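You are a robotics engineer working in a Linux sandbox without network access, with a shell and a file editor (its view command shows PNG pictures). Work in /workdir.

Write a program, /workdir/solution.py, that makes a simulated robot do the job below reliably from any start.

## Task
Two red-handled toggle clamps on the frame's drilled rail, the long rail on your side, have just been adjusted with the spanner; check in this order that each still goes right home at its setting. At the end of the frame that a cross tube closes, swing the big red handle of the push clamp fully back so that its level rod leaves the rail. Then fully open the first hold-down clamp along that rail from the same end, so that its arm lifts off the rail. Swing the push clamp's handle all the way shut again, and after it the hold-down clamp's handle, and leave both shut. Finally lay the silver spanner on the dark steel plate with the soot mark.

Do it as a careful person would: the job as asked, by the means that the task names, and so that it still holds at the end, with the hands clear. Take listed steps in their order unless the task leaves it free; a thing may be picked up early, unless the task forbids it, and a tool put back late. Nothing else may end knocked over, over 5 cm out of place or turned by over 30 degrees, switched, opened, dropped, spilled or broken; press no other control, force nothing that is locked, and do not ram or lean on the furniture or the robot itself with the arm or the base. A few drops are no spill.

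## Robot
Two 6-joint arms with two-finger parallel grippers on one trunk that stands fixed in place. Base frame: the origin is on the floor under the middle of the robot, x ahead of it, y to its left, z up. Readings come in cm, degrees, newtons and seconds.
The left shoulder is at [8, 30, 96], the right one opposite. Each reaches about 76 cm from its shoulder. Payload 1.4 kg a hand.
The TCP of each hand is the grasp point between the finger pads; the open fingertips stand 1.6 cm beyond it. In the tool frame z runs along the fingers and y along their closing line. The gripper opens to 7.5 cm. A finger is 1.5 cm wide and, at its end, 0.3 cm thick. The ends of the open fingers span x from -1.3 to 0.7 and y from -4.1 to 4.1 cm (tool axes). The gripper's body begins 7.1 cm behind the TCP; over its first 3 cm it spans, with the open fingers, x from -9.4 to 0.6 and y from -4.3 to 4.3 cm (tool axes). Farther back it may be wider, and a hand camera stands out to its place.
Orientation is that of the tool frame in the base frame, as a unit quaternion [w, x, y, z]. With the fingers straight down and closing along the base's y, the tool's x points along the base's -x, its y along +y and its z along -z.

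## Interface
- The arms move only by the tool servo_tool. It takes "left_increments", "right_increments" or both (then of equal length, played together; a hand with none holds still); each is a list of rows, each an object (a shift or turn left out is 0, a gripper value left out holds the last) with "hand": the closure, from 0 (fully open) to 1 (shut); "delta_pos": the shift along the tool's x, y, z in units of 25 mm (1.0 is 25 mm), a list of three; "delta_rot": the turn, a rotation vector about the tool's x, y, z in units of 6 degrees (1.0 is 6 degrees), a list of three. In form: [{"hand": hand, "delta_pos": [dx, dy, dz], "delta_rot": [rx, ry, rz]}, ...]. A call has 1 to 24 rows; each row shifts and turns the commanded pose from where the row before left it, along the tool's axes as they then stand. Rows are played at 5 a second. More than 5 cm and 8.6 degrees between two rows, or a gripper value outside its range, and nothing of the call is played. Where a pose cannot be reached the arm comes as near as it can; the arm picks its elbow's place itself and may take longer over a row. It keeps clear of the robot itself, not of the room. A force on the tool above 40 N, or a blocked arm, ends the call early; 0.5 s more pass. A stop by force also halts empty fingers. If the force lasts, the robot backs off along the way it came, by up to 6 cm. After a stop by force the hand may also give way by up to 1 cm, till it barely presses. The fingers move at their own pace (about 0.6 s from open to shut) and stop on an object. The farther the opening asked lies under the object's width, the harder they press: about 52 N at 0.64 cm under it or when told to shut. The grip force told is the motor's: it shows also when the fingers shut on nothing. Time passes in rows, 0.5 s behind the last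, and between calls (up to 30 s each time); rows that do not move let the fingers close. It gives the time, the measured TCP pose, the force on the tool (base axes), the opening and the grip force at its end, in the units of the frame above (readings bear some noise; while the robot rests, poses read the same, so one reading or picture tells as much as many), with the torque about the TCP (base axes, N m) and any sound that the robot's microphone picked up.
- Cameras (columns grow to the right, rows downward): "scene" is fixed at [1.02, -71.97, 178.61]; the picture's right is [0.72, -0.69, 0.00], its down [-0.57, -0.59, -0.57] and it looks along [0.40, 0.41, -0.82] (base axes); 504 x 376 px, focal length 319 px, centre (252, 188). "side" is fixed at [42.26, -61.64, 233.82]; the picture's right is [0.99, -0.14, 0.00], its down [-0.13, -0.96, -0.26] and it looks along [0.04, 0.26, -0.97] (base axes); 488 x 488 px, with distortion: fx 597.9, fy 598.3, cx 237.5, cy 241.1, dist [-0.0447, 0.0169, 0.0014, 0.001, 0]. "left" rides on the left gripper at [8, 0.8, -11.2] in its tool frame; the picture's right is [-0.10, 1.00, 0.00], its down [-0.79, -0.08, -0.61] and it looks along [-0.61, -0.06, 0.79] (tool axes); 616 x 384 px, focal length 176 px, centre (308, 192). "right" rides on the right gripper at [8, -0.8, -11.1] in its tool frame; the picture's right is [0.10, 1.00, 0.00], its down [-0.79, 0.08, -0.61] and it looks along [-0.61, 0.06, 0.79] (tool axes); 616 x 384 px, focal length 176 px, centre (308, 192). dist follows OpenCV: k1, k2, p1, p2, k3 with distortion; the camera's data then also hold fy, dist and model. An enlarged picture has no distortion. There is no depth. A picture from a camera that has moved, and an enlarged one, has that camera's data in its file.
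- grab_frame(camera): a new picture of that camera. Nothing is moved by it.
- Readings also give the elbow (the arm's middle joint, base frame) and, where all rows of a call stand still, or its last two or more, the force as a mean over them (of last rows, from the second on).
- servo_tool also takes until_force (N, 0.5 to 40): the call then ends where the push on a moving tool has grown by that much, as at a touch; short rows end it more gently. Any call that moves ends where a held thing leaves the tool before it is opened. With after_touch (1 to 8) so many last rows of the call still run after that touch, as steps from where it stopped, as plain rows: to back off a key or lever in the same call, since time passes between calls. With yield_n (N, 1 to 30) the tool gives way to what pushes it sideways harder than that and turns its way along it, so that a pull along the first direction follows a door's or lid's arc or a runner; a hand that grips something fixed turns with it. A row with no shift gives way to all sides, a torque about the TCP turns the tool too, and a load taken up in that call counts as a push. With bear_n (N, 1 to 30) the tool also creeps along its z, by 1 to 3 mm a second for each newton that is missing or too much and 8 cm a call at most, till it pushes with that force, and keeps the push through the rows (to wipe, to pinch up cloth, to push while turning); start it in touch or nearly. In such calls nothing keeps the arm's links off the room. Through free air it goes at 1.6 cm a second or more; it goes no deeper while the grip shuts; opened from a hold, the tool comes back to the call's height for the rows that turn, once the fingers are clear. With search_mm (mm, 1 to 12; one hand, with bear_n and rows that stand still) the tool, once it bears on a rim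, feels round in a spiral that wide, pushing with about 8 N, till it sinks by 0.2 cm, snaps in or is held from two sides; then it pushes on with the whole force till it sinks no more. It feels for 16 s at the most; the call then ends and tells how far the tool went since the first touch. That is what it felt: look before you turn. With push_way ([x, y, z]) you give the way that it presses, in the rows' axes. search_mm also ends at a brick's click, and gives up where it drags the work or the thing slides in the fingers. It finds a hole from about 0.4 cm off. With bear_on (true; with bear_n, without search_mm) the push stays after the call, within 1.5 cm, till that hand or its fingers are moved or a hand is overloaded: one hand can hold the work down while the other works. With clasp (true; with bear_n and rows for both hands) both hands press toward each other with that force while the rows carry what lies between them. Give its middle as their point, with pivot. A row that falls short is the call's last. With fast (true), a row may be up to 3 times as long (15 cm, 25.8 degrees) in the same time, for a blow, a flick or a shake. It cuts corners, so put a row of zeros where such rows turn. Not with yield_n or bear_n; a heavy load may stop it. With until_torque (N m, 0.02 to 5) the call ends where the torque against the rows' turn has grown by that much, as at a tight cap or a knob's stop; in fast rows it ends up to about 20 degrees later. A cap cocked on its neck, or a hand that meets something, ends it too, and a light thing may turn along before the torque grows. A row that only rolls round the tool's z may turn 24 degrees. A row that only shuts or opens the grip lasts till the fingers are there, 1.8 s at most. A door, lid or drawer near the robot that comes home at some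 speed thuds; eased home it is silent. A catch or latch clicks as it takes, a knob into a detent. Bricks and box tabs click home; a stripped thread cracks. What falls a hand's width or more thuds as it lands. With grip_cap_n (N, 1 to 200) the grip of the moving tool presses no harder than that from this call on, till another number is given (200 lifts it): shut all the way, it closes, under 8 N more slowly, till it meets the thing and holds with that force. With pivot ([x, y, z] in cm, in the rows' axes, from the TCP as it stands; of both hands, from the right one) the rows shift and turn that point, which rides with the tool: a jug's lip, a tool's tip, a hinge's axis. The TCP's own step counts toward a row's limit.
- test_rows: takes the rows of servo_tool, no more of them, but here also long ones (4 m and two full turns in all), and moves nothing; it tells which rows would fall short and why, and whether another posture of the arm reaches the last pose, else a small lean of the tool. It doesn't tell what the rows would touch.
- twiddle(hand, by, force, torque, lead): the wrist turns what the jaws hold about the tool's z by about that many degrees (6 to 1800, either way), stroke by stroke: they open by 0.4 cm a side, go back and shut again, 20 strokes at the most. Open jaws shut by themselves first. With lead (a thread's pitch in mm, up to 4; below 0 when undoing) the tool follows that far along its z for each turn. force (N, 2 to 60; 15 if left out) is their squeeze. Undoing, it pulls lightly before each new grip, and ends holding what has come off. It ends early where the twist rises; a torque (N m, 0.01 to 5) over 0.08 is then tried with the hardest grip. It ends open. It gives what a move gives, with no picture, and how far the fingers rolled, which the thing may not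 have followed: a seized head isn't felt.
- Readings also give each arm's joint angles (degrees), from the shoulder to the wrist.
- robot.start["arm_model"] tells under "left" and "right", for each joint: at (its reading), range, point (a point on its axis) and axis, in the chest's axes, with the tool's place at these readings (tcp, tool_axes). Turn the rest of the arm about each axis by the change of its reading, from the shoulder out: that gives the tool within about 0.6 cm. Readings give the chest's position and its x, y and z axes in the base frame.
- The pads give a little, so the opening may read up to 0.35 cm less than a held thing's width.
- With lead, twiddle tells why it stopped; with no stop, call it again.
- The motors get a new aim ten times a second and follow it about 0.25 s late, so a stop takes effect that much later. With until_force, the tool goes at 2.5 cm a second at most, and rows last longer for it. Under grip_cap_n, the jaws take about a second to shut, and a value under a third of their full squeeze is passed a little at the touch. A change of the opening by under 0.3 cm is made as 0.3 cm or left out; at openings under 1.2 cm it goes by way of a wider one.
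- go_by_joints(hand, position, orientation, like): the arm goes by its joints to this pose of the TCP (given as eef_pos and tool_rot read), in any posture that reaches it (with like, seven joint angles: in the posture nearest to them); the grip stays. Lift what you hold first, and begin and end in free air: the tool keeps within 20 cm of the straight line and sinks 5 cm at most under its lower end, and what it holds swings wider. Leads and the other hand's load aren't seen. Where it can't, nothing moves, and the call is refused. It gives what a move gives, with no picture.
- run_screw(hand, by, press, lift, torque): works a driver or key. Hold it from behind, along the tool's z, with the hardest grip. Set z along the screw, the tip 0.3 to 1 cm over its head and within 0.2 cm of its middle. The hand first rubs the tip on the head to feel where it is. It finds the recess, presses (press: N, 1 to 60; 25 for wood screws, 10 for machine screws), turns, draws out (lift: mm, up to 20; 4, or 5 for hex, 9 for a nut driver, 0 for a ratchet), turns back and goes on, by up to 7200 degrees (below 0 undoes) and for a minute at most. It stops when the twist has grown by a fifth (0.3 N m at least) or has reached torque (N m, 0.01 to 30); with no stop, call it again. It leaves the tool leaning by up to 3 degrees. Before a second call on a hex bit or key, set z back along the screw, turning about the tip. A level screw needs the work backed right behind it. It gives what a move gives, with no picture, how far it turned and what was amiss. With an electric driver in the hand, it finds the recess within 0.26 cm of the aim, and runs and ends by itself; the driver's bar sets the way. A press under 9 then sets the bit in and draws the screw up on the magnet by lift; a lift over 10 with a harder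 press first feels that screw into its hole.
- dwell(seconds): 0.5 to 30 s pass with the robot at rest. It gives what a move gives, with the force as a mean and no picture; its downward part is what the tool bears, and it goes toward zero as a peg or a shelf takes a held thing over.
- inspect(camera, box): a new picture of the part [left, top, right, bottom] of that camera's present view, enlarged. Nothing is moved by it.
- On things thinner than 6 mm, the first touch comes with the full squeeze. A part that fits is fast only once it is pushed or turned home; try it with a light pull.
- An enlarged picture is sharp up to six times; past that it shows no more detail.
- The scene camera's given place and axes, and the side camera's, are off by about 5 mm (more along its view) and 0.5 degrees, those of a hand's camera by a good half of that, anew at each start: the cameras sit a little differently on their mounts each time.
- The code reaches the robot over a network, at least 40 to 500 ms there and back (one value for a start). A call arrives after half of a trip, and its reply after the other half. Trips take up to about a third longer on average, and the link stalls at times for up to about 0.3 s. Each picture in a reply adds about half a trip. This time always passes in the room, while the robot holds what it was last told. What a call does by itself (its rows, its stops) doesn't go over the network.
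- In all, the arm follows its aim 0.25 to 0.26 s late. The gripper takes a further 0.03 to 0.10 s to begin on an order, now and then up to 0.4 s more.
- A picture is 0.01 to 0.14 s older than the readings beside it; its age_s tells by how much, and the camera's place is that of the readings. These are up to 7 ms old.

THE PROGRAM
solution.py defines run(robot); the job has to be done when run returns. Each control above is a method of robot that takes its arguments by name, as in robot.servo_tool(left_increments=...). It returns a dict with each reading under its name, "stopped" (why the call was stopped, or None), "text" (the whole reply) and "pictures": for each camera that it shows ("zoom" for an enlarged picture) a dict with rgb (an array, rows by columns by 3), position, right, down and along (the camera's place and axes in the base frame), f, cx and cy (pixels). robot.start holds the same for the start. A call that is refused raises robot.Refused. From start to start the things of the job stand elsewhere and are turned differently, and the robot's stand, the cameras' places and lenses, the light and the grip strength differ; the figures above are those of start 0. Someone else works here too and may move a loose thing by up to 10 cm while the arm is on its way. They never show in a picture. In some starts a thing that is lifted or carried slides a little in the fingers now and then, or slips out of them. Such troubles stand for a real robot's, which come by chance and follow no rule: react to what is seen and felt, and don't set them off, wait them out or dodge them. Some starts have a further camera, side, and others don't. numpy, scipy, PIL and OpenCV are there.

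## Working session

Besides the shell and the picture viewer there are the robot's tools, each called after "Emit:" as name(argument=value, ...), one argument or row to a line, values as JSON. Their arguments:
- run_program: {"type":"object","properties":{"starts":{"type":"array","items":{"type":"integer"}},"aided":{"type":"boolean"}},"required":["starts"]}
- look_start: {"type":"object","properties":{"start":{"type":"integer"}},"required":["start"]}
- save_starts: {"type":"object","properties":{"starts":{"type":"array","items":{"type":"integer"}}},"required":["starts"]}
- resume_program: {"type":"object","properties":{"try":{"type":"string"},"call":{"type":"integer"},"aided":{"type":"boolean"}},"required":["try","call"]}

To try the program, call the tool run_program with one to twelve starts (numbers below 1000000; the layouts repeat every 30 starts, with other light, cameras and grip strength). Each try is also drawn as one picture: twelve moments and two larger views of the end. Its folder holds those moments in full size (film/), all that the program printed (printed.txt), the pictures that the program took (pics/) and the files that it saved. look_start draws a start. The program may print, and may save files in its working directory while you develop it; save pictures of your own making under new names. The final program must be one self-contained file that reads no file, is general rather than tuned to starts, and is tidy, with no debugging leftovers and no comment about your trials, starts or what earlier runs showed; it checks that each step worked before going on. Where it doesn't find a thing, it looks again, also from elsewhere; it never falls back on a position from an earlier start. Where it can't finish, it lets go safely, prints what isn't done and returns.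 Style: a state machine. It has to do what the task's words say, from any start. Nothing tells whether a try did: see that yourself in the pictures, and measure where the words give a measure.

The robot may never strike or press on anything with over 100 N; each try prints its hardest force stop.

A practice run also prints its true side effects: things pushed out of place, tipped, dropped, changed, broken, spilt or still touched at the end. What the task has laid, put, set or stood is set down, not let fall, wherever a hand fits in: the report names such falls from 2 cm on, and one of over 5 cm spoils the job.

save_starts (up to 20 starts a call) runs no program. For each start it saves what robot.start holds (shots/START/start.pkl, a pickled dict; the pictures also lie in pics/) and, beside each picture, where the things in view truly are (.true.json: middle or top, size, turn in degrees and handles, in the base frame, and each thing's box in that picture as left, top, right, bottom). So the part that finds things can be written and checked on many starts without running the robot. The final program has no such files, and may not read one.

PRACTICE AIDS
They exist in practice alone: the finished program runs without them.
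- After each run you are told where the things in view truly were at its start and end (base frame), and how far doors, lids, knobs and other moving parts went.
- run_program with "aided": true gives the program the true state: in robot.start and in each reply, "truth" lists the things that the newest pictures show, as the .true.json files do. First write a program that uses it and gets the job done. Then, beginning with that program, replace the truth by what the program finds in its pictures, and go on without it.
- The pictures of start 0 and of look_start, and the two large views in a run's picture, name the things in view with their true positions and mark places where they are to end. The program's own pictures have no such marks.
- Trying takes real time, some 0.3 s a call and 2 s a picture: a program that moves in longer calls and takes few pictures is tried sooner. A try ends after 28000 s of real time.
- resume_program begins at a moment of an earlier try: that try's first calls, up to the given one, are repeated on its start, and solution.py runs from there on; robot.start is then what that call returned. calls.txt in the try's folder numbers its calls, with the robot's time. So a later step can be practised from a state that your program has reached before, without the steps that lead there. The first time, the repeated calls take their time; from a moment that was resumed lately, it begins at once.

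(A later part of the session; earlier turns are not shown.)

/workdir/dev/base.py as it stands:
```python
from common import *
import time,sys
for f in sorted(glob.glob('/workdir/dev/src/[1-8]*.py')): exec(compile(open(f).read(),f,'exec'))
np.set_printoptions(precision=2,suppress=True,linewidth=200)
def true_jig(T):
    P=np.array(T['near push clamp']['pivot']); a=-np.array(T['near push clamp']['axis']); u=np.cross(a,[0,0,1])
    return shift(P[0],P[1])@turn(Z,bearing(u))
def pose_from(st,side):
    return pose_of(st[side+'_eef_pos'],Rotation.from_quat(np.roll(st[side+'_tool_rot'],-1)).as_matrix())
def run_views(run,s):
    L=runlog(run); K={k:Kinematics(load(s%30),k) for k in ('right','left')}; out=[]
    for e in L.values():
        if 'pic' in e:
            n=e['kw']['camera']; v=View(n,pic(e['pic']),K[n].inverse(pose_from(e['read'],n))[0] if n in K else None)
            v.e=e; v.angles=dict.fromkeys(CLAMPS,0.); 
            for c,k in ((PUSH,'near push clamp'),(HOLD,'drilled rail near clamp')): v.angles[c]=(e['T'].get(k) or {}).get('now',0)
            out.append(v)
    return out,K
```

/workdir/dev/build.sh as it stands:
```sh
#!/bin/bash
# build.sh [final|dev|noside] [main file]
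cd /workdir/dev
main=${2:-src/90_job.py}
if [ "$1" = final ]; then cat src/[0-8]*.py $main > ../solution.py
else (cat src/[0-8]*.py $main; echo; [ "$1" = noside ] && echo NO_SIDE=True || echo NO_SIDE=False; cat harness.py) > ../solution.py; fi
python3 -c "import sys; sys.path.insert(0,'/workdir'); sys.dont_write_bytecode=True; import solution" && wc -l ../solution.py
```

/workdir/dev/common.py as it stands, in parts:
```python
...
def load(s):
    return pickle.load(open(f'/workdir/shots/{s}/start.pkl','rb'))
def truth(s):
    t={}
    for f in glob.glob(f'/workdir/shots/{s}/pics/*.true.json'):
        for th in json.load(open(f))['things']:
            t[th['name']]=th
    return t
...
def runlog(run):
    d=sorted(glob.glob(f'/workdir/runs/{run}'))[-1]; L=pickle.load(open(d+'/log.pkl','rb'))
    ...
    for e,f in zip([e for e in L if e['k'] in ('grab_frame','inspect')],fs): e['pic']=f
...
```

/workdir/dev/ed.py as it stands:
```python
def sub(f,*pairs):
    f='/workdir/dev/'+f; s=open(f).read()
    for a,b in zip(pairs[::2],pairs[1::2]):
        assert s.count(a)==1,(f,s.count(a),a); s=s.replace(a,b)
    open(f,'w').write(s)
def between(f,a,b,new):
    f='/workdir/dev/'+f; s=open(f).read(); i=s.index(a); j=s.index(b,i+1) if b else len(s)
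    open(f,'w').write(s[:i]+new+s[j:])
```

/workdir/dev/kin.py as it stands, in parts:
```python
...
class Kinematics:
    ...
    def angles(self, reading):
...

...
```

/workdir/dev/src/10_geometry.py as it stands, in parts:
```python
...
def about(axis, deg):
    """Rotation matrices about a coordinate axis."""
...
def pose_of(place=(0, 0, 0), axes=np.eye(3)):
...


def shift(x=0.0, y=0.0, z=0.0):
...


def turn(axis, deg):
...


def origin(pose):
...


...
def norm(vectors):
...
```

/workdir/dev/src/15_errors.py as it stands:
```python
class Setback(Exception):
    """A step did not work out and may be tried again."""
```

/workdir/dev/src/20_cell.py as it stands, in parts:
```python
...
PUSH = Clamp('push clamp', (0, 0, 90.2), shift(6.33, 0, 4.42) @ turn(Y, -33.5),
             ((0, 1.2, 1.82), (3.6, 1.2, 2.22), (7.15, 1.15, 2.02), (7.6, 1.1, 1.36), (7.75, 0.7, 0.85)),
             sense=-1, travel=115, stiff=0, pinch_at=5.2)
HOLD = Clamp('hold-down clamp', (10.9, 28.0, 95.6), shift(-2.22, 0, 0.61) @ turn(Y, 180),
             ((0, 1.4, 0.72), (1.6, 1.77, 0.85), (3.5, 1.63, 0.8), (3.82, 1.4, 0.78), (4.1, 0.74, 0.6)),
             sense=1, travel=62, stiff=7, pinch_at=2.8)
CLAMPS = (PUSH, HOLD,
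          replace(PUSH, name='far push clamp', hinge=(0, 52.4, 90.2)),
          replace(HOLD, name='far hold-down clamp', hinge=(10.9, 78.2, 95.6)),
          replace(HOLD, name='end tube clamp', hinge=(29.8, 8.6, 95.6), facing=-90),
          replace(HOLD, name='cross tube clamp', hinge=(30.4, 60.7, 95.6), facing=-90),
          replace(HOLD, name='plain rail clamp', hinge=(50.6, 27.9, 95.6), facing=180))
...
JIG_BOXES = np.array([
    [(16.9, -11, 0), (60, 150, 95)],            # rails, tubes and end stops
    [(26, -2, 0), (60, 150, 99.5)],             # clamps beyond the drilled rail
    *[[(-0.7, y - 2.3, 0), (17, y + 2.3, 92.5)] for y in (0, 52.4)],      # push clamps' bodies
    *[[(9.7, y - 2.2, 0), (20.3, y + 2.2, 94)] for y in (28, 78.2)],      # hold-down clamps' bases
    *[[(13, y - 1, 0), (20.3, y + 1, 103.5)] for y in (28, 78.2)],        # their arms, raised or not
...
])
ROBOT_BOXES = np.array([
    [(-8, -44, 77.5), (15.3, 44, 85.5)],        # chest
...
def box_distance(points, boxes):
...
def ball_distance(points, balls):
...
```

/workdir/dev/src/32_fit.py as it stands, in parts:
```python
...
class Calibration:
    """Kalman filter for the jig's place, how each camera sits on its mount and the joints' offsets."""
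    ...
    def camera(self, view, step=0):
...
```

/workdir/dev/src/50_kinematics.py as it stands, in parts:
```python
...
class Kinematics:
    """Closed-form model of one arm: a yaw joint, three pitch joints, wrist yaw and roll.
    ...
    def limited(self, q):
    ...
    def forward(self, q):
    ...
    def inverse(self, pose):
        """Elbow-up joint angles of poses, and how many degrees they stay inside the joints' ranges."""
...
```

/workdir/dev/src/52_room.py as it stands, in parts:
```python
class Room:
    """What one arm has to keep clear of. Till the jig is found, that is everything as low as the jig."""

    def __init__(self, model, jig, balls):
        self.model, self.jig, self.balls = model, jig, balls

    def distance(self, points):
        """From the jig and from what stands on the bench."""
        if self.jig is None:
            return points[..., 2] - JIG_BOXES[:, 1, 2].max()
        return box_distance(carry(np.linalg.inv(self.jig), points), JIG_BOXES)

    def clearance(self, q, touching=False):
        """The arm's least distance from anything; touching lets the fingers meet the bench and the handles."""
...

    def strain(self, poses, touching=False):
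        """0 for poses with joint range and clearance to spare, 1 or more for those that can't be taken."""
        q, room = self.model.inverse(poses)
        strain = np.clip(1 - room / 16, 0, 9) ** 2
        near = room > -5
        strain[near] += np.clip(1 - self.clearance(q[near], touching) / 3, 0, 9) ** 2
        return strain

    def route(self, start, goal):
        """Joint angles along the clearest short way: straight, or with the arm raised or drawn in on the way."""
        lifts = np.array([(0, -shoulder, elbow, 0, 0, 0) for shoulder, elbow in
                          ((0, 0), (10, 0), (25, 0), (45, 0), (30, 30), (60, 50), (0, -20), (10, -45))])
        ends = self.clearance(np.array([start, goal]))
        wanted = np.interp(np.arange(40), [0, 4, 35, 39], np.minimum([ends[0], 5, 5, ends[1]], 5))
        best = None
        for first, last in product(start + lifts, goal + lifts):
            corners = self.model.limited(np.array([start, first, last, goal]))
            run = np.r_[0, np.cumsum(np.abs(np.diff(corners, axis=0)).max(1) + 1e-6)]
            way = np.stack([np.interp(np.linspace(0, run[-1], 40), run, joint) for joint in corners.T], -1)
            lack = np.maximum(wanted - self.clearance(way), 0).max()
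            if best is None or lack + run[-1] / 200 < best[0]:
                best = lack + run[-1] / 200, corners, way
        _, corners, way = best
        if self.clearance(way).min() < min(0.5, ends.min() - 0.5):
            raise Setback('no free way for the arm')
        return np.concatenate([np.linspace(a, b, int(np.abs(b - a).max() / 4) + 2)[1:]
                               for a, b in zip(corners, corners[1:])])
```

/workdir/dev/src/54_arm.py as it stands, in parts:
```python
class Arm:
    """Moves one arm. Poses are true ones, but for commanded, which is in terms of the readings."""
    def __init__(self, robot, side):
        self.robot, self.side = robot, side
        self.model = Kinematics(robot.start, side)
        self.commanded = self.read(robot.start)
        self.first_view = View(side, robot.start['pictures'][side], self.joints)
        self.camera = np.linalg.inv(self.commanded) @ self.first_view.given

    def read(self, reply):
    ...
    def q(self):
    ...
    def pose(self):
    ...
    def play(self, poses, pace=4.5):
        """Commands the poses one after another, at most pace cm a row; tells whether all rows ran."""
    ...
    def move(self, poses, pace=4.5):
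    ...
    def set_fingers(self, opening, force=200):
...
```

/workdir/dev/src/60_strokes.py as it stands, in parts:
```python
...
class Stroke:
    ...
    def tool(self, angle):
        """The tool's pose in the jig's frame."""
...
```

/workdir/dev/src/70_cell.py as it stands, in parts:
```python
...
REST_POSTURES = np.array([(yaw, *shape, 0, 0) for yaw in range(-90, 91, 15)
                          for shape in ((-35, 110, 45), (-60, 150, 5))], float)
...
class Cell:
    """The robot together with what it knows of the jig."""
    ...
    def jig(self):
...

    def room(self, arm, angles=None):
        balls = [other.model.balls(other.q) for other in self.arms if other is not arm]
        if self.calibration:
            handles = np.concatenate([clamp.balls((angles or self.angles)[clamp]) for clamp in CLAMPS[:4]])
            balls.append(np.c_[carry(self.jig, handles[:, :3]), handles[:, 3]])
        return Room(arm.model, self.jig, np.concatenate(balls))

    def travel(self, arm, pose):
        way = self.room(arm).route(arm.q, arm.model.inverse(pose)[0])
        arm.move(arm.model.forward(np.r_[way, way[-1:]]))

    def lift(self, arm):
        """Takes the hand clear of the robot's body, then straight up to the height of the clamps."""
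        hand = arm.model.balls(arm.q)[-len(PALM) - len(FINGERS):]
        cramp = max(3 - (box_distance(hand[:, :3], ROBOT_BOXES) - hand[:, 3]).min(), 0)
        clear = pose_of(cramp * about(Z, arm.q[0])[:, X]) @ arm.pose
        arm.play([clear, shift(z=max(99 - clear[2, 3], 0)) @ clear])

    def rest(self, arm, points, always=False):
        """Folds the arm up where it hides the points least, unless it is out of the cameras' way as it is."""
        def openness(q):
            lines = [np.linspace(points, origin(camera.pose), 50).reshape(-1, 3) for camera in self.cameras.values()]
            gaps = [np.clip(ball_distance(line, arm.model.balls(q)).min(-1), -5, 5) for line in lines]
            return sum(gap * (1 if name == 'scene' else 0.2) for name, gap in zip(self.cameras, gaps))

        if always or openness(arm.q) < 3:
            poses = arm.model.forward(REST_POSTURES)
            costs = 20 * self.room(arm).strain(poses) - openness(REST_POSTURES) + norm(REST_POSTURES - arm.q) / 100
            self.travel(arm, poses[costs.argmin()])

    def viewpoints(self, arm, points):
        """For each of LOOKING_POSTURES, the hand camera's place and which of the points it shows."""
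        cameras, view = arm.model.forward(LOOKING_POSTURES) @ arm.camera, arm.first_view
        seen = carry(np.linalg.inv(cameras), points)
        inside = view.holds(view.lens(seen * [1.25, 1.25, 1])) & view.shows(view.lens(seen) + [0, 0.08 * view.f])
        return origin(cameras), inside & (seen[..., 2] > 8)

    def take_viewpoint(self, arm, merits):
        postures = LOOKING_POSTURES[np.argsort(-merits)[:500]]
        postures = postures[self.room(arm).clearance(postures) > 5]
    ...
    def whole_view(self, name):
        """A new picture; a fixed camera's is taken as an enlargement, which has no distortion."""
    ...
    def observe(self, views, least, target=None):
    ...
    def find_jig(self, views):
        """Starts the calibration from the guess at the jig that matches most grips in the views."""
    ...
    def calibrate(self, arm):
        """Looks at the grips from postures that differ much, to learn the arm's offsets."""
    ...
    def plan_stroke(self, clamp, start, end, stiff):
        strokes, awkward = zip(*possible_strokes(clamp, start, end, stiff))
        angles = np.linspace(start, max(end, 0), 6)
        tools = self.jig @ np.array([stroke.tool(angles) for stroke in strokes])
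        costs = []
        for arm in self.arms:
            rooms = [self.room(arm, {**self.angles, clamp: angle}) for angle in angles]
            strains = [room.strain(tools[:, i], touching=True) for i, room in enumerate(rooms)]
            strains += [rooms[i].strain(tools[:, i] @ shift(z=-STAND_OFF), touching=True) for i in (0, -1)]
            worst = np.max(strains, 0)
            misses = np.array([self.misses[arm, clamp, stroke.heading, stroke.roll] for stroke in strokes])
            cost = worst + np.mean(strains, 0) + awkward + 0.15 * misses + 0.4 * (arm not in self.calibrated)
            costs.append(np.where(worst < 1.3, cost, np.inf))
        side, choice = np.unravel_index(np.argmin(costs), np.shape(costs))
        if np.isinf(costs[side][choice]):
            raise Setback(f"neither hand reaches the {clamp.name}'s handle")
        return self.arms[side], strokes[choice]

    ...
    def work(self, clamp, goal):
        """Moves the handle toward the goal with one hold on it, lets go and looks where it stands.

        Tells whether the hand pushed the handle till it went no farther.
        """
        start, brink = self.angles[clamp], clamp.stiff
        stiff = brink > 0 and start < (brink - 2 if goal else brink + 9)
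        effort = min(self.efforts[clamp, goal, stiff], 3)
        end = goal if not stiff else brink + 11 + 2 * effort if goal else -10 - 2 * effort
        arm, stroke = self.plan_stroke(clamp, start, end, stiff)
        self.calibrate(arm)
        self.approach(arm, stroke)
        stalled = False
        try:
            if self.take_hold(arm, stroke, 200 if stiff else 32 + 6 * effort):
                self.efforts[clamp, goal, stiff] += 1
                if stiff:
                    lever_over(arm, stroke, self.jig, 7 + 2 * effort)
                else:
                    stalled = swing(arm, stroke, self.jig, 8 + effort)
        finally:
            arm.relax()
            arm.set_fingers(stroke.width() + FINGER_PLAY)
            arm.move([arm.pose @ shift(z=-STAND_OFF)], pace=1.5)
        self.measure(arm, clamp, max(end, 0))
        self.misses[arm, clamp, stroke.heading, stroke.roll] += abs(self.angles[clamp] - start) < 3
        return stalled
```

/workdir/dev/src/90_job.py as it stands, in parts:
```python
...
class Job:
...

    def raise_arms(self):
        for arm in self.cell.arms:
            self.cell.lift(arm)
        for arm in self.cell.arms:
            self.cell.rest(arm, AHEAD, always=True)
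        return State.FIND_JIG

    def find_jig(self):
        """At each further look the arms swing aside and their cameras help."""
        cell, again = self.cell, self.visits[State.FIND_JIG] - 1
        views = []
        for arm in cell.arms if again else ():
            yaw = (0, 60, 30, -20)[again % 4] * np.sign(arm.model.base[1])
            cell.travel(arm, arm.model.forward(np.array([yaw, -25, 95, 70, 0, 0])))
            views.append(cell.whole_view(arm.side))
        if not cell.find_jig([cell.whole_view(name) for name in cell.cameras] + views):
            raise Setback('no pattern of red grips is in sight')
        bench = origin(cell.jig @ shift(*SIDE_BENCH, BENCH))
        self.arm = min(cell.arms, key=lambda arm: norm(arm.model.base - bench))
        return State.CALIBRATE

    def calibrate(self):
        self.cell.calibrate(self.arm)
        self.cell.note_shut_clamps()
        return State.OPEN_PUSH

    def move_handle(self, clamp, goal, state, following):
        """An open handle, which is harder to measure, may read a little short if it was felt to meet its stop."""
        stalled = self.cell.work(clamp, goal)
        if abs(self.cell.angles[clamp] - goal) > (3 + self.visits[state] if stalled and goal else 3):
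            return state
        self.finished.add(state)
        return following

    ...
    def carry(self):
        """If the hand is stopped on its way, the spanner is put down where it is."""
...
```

View /workdir/v/p.png

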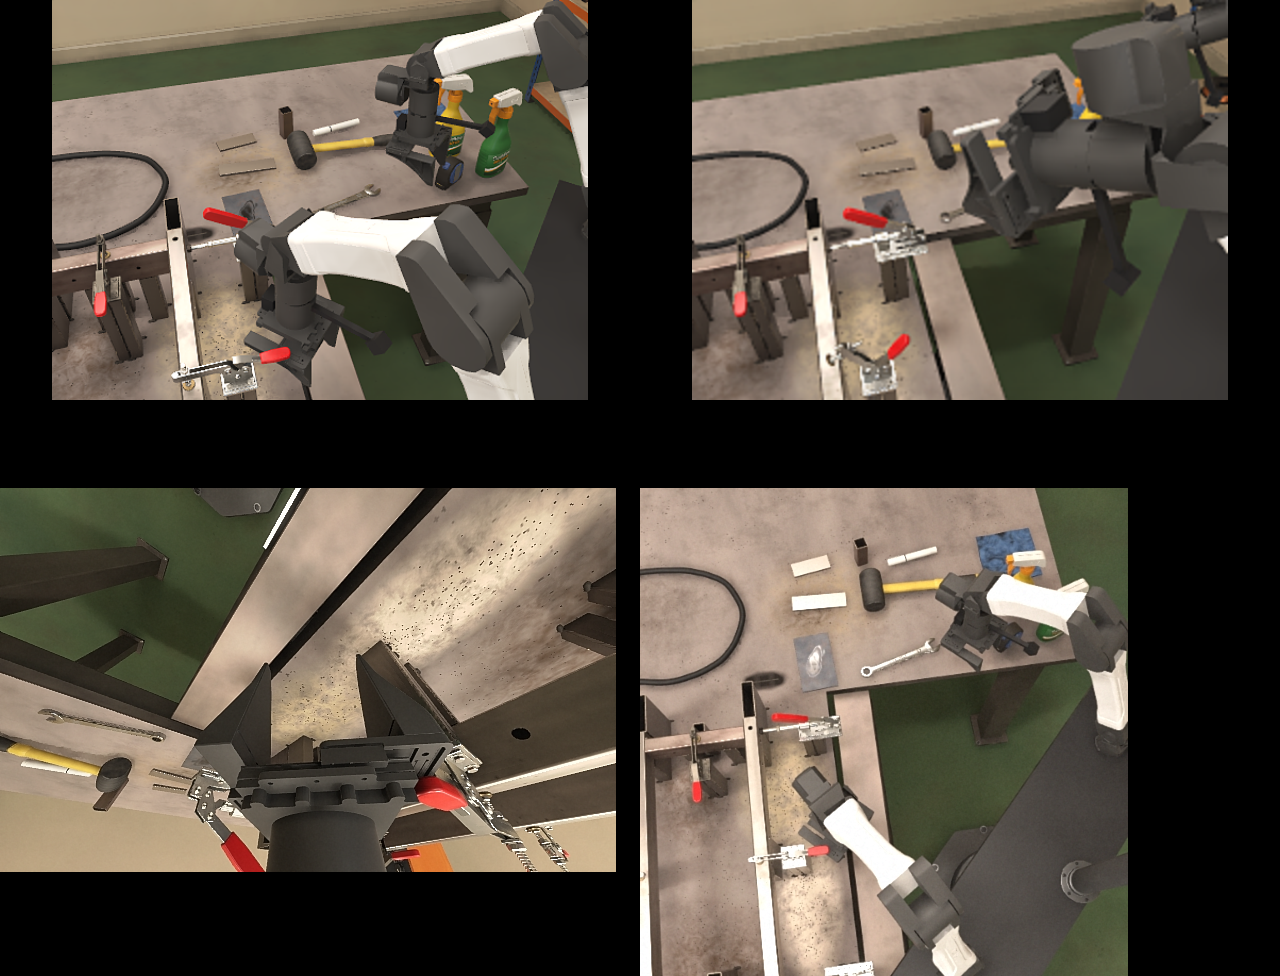

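```bash
cd /workdir/dev; python3 - <<'E'
from base import *
class R:
    def __init__(s,st): s.start=st
L=runlog('017_start21'); st=load(21); K={k:Kinematics(st,k) for k in ('right','left')}
for n in range(209,218):
    r=L[n]['read']; print(n,L[n]['k'],r['right_eef_pos'],r['right_joint angles'],[l for l in L[n]['text'].split('\n') if 'reach' in l])
for n in range(189,197):
    r=L[n]['read']; print(n,L[n]['k'],r['right_eef_pos'],r['right_joint angles'],r['right_wrist_force'],r['right_wrist_torque'])
for n in range(54,68):
    r=L[n]['read']; print(n,origin(np.linalg.inv(true_jig(truth(21)))@pose_from(r,'right')),r['right_wrist_force'],r['right_wrist_torque'],L[n]['T']['near push clamp']['now'])
L=runlog('017_start5'); c=Cell(R(load(5))); c.calibration=Calibration(true_jig(truth(5)),[],{}); c.angles[PUSH]=115
for a in c.arms: a.read(L[70]['read']); print(a.q)
arm,k=c.plan_stroke(HOLD,0,18,True); g=arm.model.inverse(c.jig@k.tool(0)@shift(z=-6))[0]; print(g)
way=np.linspace(arm.q,g,12); print(c.room(arm).clearance(way)); c.arms[1].joints[0]=60; print(c.room(arm).clearance(way))
E
```

```text
209 grab_frame [42.9, -39.8, 111.68] [-32.5, 17.6, 0.0, 62.4, 79.2, 53.5, 28.2] []
210 inspect [42.9, -39.8, 111.68] [-32.5, 17.6, 0.0, 62.4, 79.2, 53.5, 28.2] []
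211 servo_tool [42.85, -39.8, 111.82] [-32.6, 17.4, 0.0, 62.3, 79.2, 53.5, 28.2] []
212 servo_tool [62.63, -37.44, 109.85] [-8.4, 50.2, 0.0, 14.2, 66.6, 90.0, 12.1] ["right hand out of reach, approached as far as the arm can: row 12 (row 12: the arm can't take that pose from this posture; short by 2.1 cm and 4.0 degrees)"]
213 go_by_joints [62.76, -37.46, 110.68] [-8.4, 47.4, 0.0, 18.8, 63.3, 90.0, 12.1] []
214 servo_tool [62.53, -37.44, 110.79] [-8.4, 47.1, 0.0, 18.8, 63.7, 90.0, 12.1] []
215 servo_tool [56.75, -36.03, 84.96] [-6.8, 55.3, 0.0, 52.3, 56.9, 92.8, 10.6] []
216 grab_frame [56.75, -36.03, 84.96] [-6.8, 55.3, 0.0, 52.3, 56.9, 92.8, 10.6] []
217 servo_tool [56.77, -35.99, 80.09] [-6.7, 58.6, 0.0, 57.4, 49.2, 92.8, 10.6] []
189 servo_tool [49.07, 29.07, 98.93] [52.3, 60.3, 0.0, 63.3, -29.1, 97.9, 94.0] [-6.7, -6.9, 1.6] [0.11, 0.0, -0.06]
190 servo_tool [49.12, 29.11, 98.81] [52.3, 60.4, 0.0, 63.0, -28.8, 97.9, 93.8] [-4.5, -4.5, 0.2] [0.03, 0.0, -0.13]
191 servo_tool [48.83, 29.18, 98.51] [52.5, 61.4, 0.0, 64.5, -33.8, 98.1, 93.6] [4.4, 4.9, 5.7] [-0.72, 0.49, 0.08]
192 servo_tool [48.73, 29.16, 98.16] [52.6, 63.2, 0.0, 65.3, -39.7, 98.1, 93.3] [0.3, 1.1, 9.5] [-1.06, 0.8, 0.07]
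193 servo_tool [48.67, 29.09, 98.33] [52.6, 63.9, 0.0, 65.5, -42.8, 98.2, 93.0] [0.2, -0.5, -0.5] [-0.38, 0.26, 0.01]
194 servo_tool [48.66, 29.1, 98.33] [52.6, 63.9, 0.0, 65.5, -42.8, 98.2, 93.0] [-1.8, -2.6, -0.3] [-0.19, 0.04, -0.07]
195 servo_tool [48.66, 29.14, 98.17] [52.6, 63.9, 0.0, 65.5, -42.3, 98.2, 93.0] [-0.6, -1.6, 0.1] [0.12, -0.03, 0.01]
196 servo_tool [44.64, 25.01, 96.53] [53.4, 53.0, 0.0, 89.7, -53.3, 98.8, 93.2] [5.4, 7.3, -4.2] [-0.14, 0.11, 0.03]
54 [ -4.65   0.35 101.4 ] [5.4, 3.9, 2.5] [0.21, -0.18, -0.02] 74.9
55 [ -5.55   0.39 100.95] [4.7, 2.9, 2.9] [0.19, -0.22, -0.07] 79.9
56 [ -6.34   0.39 100.47] [2.0, 2.0, 3.3] [0.21, -0.18, -0.1] 84.4
57 [-7.03  0.38 99.95] [1.7, 3.3, 5.3] [0.25, -0.14, -0.11] 88.6
58 [-7.62  0.42 99.49] [0.7, 2.8, 4.7] [0.22, -0.16, -0.16] 92.3
59 [-8.07  0.4  99.05] [1.2, 2.1, 5.7] [0.25, -0.19, -0.14] 95.3
60 [-8.51  0.43 98.57] [-2.3, 0.2, 6.5] [0.29, -0.19, -0.11] 98.6
61 [-8.85  0.42 98.12] [-2.4, 0.0, 7.7] [0.27, -0.15, -0.09] 101.2
62 [-9.28  0.43 97.64] [-3.1, -0.1, 7.6] [0.2, -0.22, -0.15] 104.5
63 [-9.59  0.45 97.2 ] [-5.2, -0.8, 8.3] [0.25, -0.2, -0.17] 107.1
64 [-9.89  0.45 96.68] [-5.6, -2.0, 10.1] [0.22, -0.19, -0.19] 110.1
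65 [-9.99  0.46 96.45] [-7.2, -3.5, 9.7] [0.21, -0.16, -0.31] 111.3
66 [-10.06   0.46  96.36] [-7.2, -3.4, 10.2] [0.2, -0.16, -0.3] 111.8
67 [-10.08   0.4   96.83] [-0.9, -0.2, 1.0] [-0.11, 0.04, -0.33] 112.0
[ 29.94 -35.07 110.11  41.96  -1.63   0.32]
[-44.57 -34.99 109.96  45.36   0.48   0.01]
[ 69.39  51.2   92.91 -54.11  24.39 -90.  ]
[11.55 14.31 13.17 10.34  8.26  5.5   3.2   2.32 -0.84 -2.43  2.49  2.25]
[11.55 14.31 14.73 15.01 14.98 13.24 10.27  8.66  8.75  6.33  2.49  2.25]
```

```bash
cd /workdir/dev; python3 - <<'E'
from ed import *
sub('src/52_room.py',
'Till the jig is found, that is everything as low as the jig.','Till the jig is found, that is everything ahead that is as low as it.',
"            return points[..., 2] - JIG_BOXES[:, 1, 2].max()\n","            return box_distance(points, UNKNOWN_BOXES)\n",
"            corners = self.model.limited(np.array([start, first, last, goal]))\n",
"            corners = self.model.limited(np.array([start, first, last, goal]))\n            corners[1:3, 2] = np.maximum(corners[1:3, 2], 35)\n")
sub('src/20_cell.py','ROBOT_BOXES = ','UNKNOWN_BOXES = np.array([[(40, -200, 0), (300, 200, 103.5)]])\nROBOT_BOXES = ')
between('src/70_cell.py','    def room(','    def travel(','''    def room(self, arm, angles=None, alone=False):
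        balls = [other.model.balls(other.q) for other in self.arms if other is not arm and not alone]
        if self.calibration:
            handles = np.concatenate([clamp.balls((angles or self.angles)[clamp]) for clamp in CLAMPS[:4]])
            balls.append(np.c_[carry(self.jig, handles[:, :3]), handles[:, 3]])
        return Room(arm.model, self.jig, np.concatenate(balls))

''')
between('src/70_cell.py','    def lift(','    def viewpoints(','''    def lift(self, arm):
        """Takes the hand up to the clamps' height, after a step aside that frees it from whatever is near."""
        arm.set_fingers(2)
        steps = np.array([length * about(Z, way)[:, X] for length, way in product((0, 4, 8), range(0, 360, 20))])
        rise = (0, 0, max(99 - arm.pose[2, 3], 0))
        ways = pose_of(np.r_[np.linspace(steps / 5, steps, 5), np.linspace(steps, steps + rise, 6)]) @ arm.pose
        arm.play(ways[:, np.argmin(self.room(arm).strain(ways, spare=5).mean(0) + norm(steps) / 100)])

    def rest(self, arm, points, always=False):
        """Folds the arm up where it hides the points least, unless it is out of the cameras' way as it is."""
        def openness(q):
            lines = [np.linspace(points, origin(camera.pose), 50).reshape(-1, 3) for camera in self.cameras.values()]
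            gaps = [np.clip(ball_distance(line, arm.model.balls(q)).min(-1), -5, 5) for line in lines]
            return sum(gap * (1 if name == 'scene' else 0.2) for name, gap in zip(self.cameras, gaps))

        if always or openness(arm.q) < 3:
            poses = arm.model.forward(REST_POSTURES)
            costs = (20 * self.room(arm).strain(poses) - openness(REST_POSTURES) + norm(REST_POSTURES - arm.q) / 100
                     + (arm.outward * REST_POSTURES[:, 0] < 0))
            self.travel(arm, poses[costs.argmin()])

    def make_way(self, arm):
        """Folds the other arm away to its own side."""
        for other in self.arms:
            if other is not arm and (other.outward * other.q[0] < 20 or other.q[1] > -20):
                self.travel(other, other.model.forward(np.r_[30 * other.outward, REST_POSTURES[0, 1:]]))

''')
sub('src/70_cell.py',"{**self.angles, clamp: angle})","{**self.angles, clamp: angle}, alone=True)",
"        self.calibrate(arm)\n        self.approach","        self.make_way(arm)\n        self.calibrate(arm)\n        self.approach")
sub('src/52_room.py',"def strain(self, poses, touching=False):","def strain(self, poses, touching=False, spare=3):","touching) / 3, 0, 9)","touching) / spare, 0, 9)")
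sub('src/54_arm.py',"        self.commanded = self.read(robot.start)\n","        self.outward = np.sign(self.model.base[1])\n        self.commanded = self.read(robot.start)\n")
sub('src/90_job.py',
"""    def raise_arms(self):
""",'''    def raise_arms(self):
        """A hand may begin right beside a handle, so a first look at the jig comes before any move."""
        self.cell.find_jig([self.cell.whole_view(name) for name in self.cell.cameras])
''',
"np.sign(arm.model.base[1])","arm.outward",
"> (3 + self.visits[state] if stalled and goal else 3):","> (2.5 if not goal else 1.5 * self.visits[state] if stalled else 1):",
"        self.cell.calibrate(self.arm)\n","        self.cell.make_way(self.arm)\n        self.cell.calibrate(self.arm)\n")
E
cat > tl.py <<'E'
from base import *
class R:
    def __init__(s,st): s.start=st
Arm.set_fingers=lambda *a:None
for s in (0,5,35,7,11,21,25,26):
  for known in (1,0):
    c=Cell(R(load(s))); C=Calibration(true_jig(truth(s)),[],{}); o=[]
    for a in c.arms:
        c.calibration=C if known else None
        W=[]; a.play=lambda w:W.append(w); c.lift(a); c.calibration=C
        o.append(f'{a.side} {origin(W[0][-1]-a.pose).round(1)} {c.room(a).clearance(np.r_[[a.q],a.model.inverse(W[0])[0]])[::2].round(1)}')
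    print(s,known,*o)
E
python3 tl.py
```

```text
0 1 right [-4.   0.  10.5] [ 7.7  9.3 10.3  9.9  9.   8.3] left [ 0.   0.  10.4] [ 8.6  8.6  8.6  8.6 10.2  8.5]
0 0 right [-8.   0.  10.5] [ 7.7 10.3  8.9  8.2  7.1  6.8] left [-8.   0.  10.4] [ 8.6 10.4  9.   8.3  7.2  6.9]
5 1 right [ 0.   0.  10.5] [5.2 5.2 5.2 5.2 8.8 8.5] left [-4.  -6.9 10.4] [-1.6  1.6  4.2  5.4  6.2  7.9]
5 0 right [-8.   0.  10.5] [5.2 5.7 7.  6.5 6.9 6.9] left [-8.   0.  10.4] [-1.6 -0.8 -1.4 -0.4  1.4  4.7]
35 1 right [ 0.   0.  10.6] [5.1 5.1 5.1 5.1 8.7 8.5] left [-4.  -6.9 10.4] [-1.5  1.7  4.3  5.5  6.3  8. ]
35 0 right [-8.   0.  10.6] [5.1 5.5 6.9 6.4 6.8 6.9] left [-8.   0.  10.4] [-1.5 -0.8 -1.3 -0.3  1.5  4.9]
7 1 right [-8.   0.  10.5] [0.8 1.9 4.5 5.9 7.1 6.8] left [-8.   0.  10.4] [1.  2.  4.5 5.9 7.2 6.9]
7 0 right [-8.   0.  10.5] [0.8 1.9 4.5 5.9 7.1 6.8] left [-8.   0.  10.4] [1.  2.  4.5 5.9 7.2 6.9]
11 1 right [ 2.   3.5 10.8] [ 3.7  4.4  5.1  5.4  8.  10.6] left [-3.1  2.6 10.4] [3.1 4.  5.1 5.7 8.2 8.7]
11 0 right [ 0.   0.  10.8] [ 3.7  3.7  3.7  3.7  6.7 10.4] left [-8.   0.  10.4] [3.1 3.8 5.7 6.9 7.2 6.9]
21 1 right [ 0.   0.  10.6] [6.9 6.9 6.9 6.9 7.3 8.5] left [ 0.   0.  10.5] [5.2 5.2 5.2 5.2 5.9 6.4]
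21 0 right [-8.   0.  10.6] [6.9 6.4 6.9 6.5 6.9 6.9] left [-6.1 -5.1 10.5] [5.2 5.4 2.9 1.7 4.  4.3]
25 1 right [ 1.4 -7.9 11.4] [-3.6 -0.5  2.7  4.   4.3  4.3] left [ 1.4  7.9 11.8] [-3.8 -0.6  2.5  3.6  4.1  4.2]
25 0 right [ 1.4 -7.9 11.4] [-3.6 -0.5  2.7  4.   4.3  4.3] left [ 1.4  7.9 11.8] [-3.8 -0.6  2.5  3.6  4.1  4.2]
26 1 right [ 0.   0.  10.4] [6.9 6.9 6.9 6.9 7.3 8.5] left [ 0.   0.  10.4] [5.3 5.3 5.3 5.3 6.  6.4]
26 0 right [-8.   0.  10.4] [6.9 6.4 6.8 6.5 6.9 6.9] left [-6.1 -5.1 10.4] [5.3 5.4 3.  1.8 4.1 4.3]
```

```bash
cd /workdir/dev; python3 - <<'E'
from ed import *
sub('src/70_cell.py',"        arm.play(ways[:, np.argmin(self.room(arm).strain(ways, spare=5).mean(0) + norm(steps) / 100)])\n",
"""        costs = self.room(arm).strain(ways, spare=5).mean(0) + norm(steps) / 100
        if not any(arm.play(ways[:, choice]) for choice in np.argsort(costs)[:5]):
            raise Setback(f'the {arm.side} hand does not come free')
""")
E
./build.sh dev
cat > tf.py <<'E'
# detector data: rectified views with truth, from aided runs
from base import *
import pickle,os
def P(t,z): return shift(*t['centre'][:2],z)@turn(Z,t['yaw'])
D=pickle.load(open('det.pkl','rb')) if os.path.exists('det.pkl') else {}
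for d in sorted(glob.glob('/workdir/runs/*_start*')):
    run=d.split('/')[-1]
    if int(run[:3])<16 or run in D or not os.path.exists(d+'/log.pkl'): continue
    s=int(run.split('start')[1]); V,K=run_views(run,s); T=truth(s%30)
    if not V or not V[-1].e['T'].get('spanner'): continue
    C=Calibration(true_jig(T),['scene','side'],K)
    for v in V:
        if v.e['n']<=45: C.observe([v],v.angles,1.4)
    import re
    ns=[int(m) for m in re.findall(r'\[(\d+)\] find',open(d+'/printed.txt').read())]
    D[run]=[dict(n=v.e['n'],k=v.e['k'],name=v.name,pic=v.e['pic'],pose=C.camera(v),jig=C.jig(),sp=P(v.e['T']['spanner'],76),pl=P(v.e['T']['wide test plate'],76)) for v in V if v.e['n'] in ns]
pickle.dump(D,open('det.pkl','wb')); print(sum(map(len,D.values())))
E
python3 tf.py
```

```text
1444 ../solution.py
99
```

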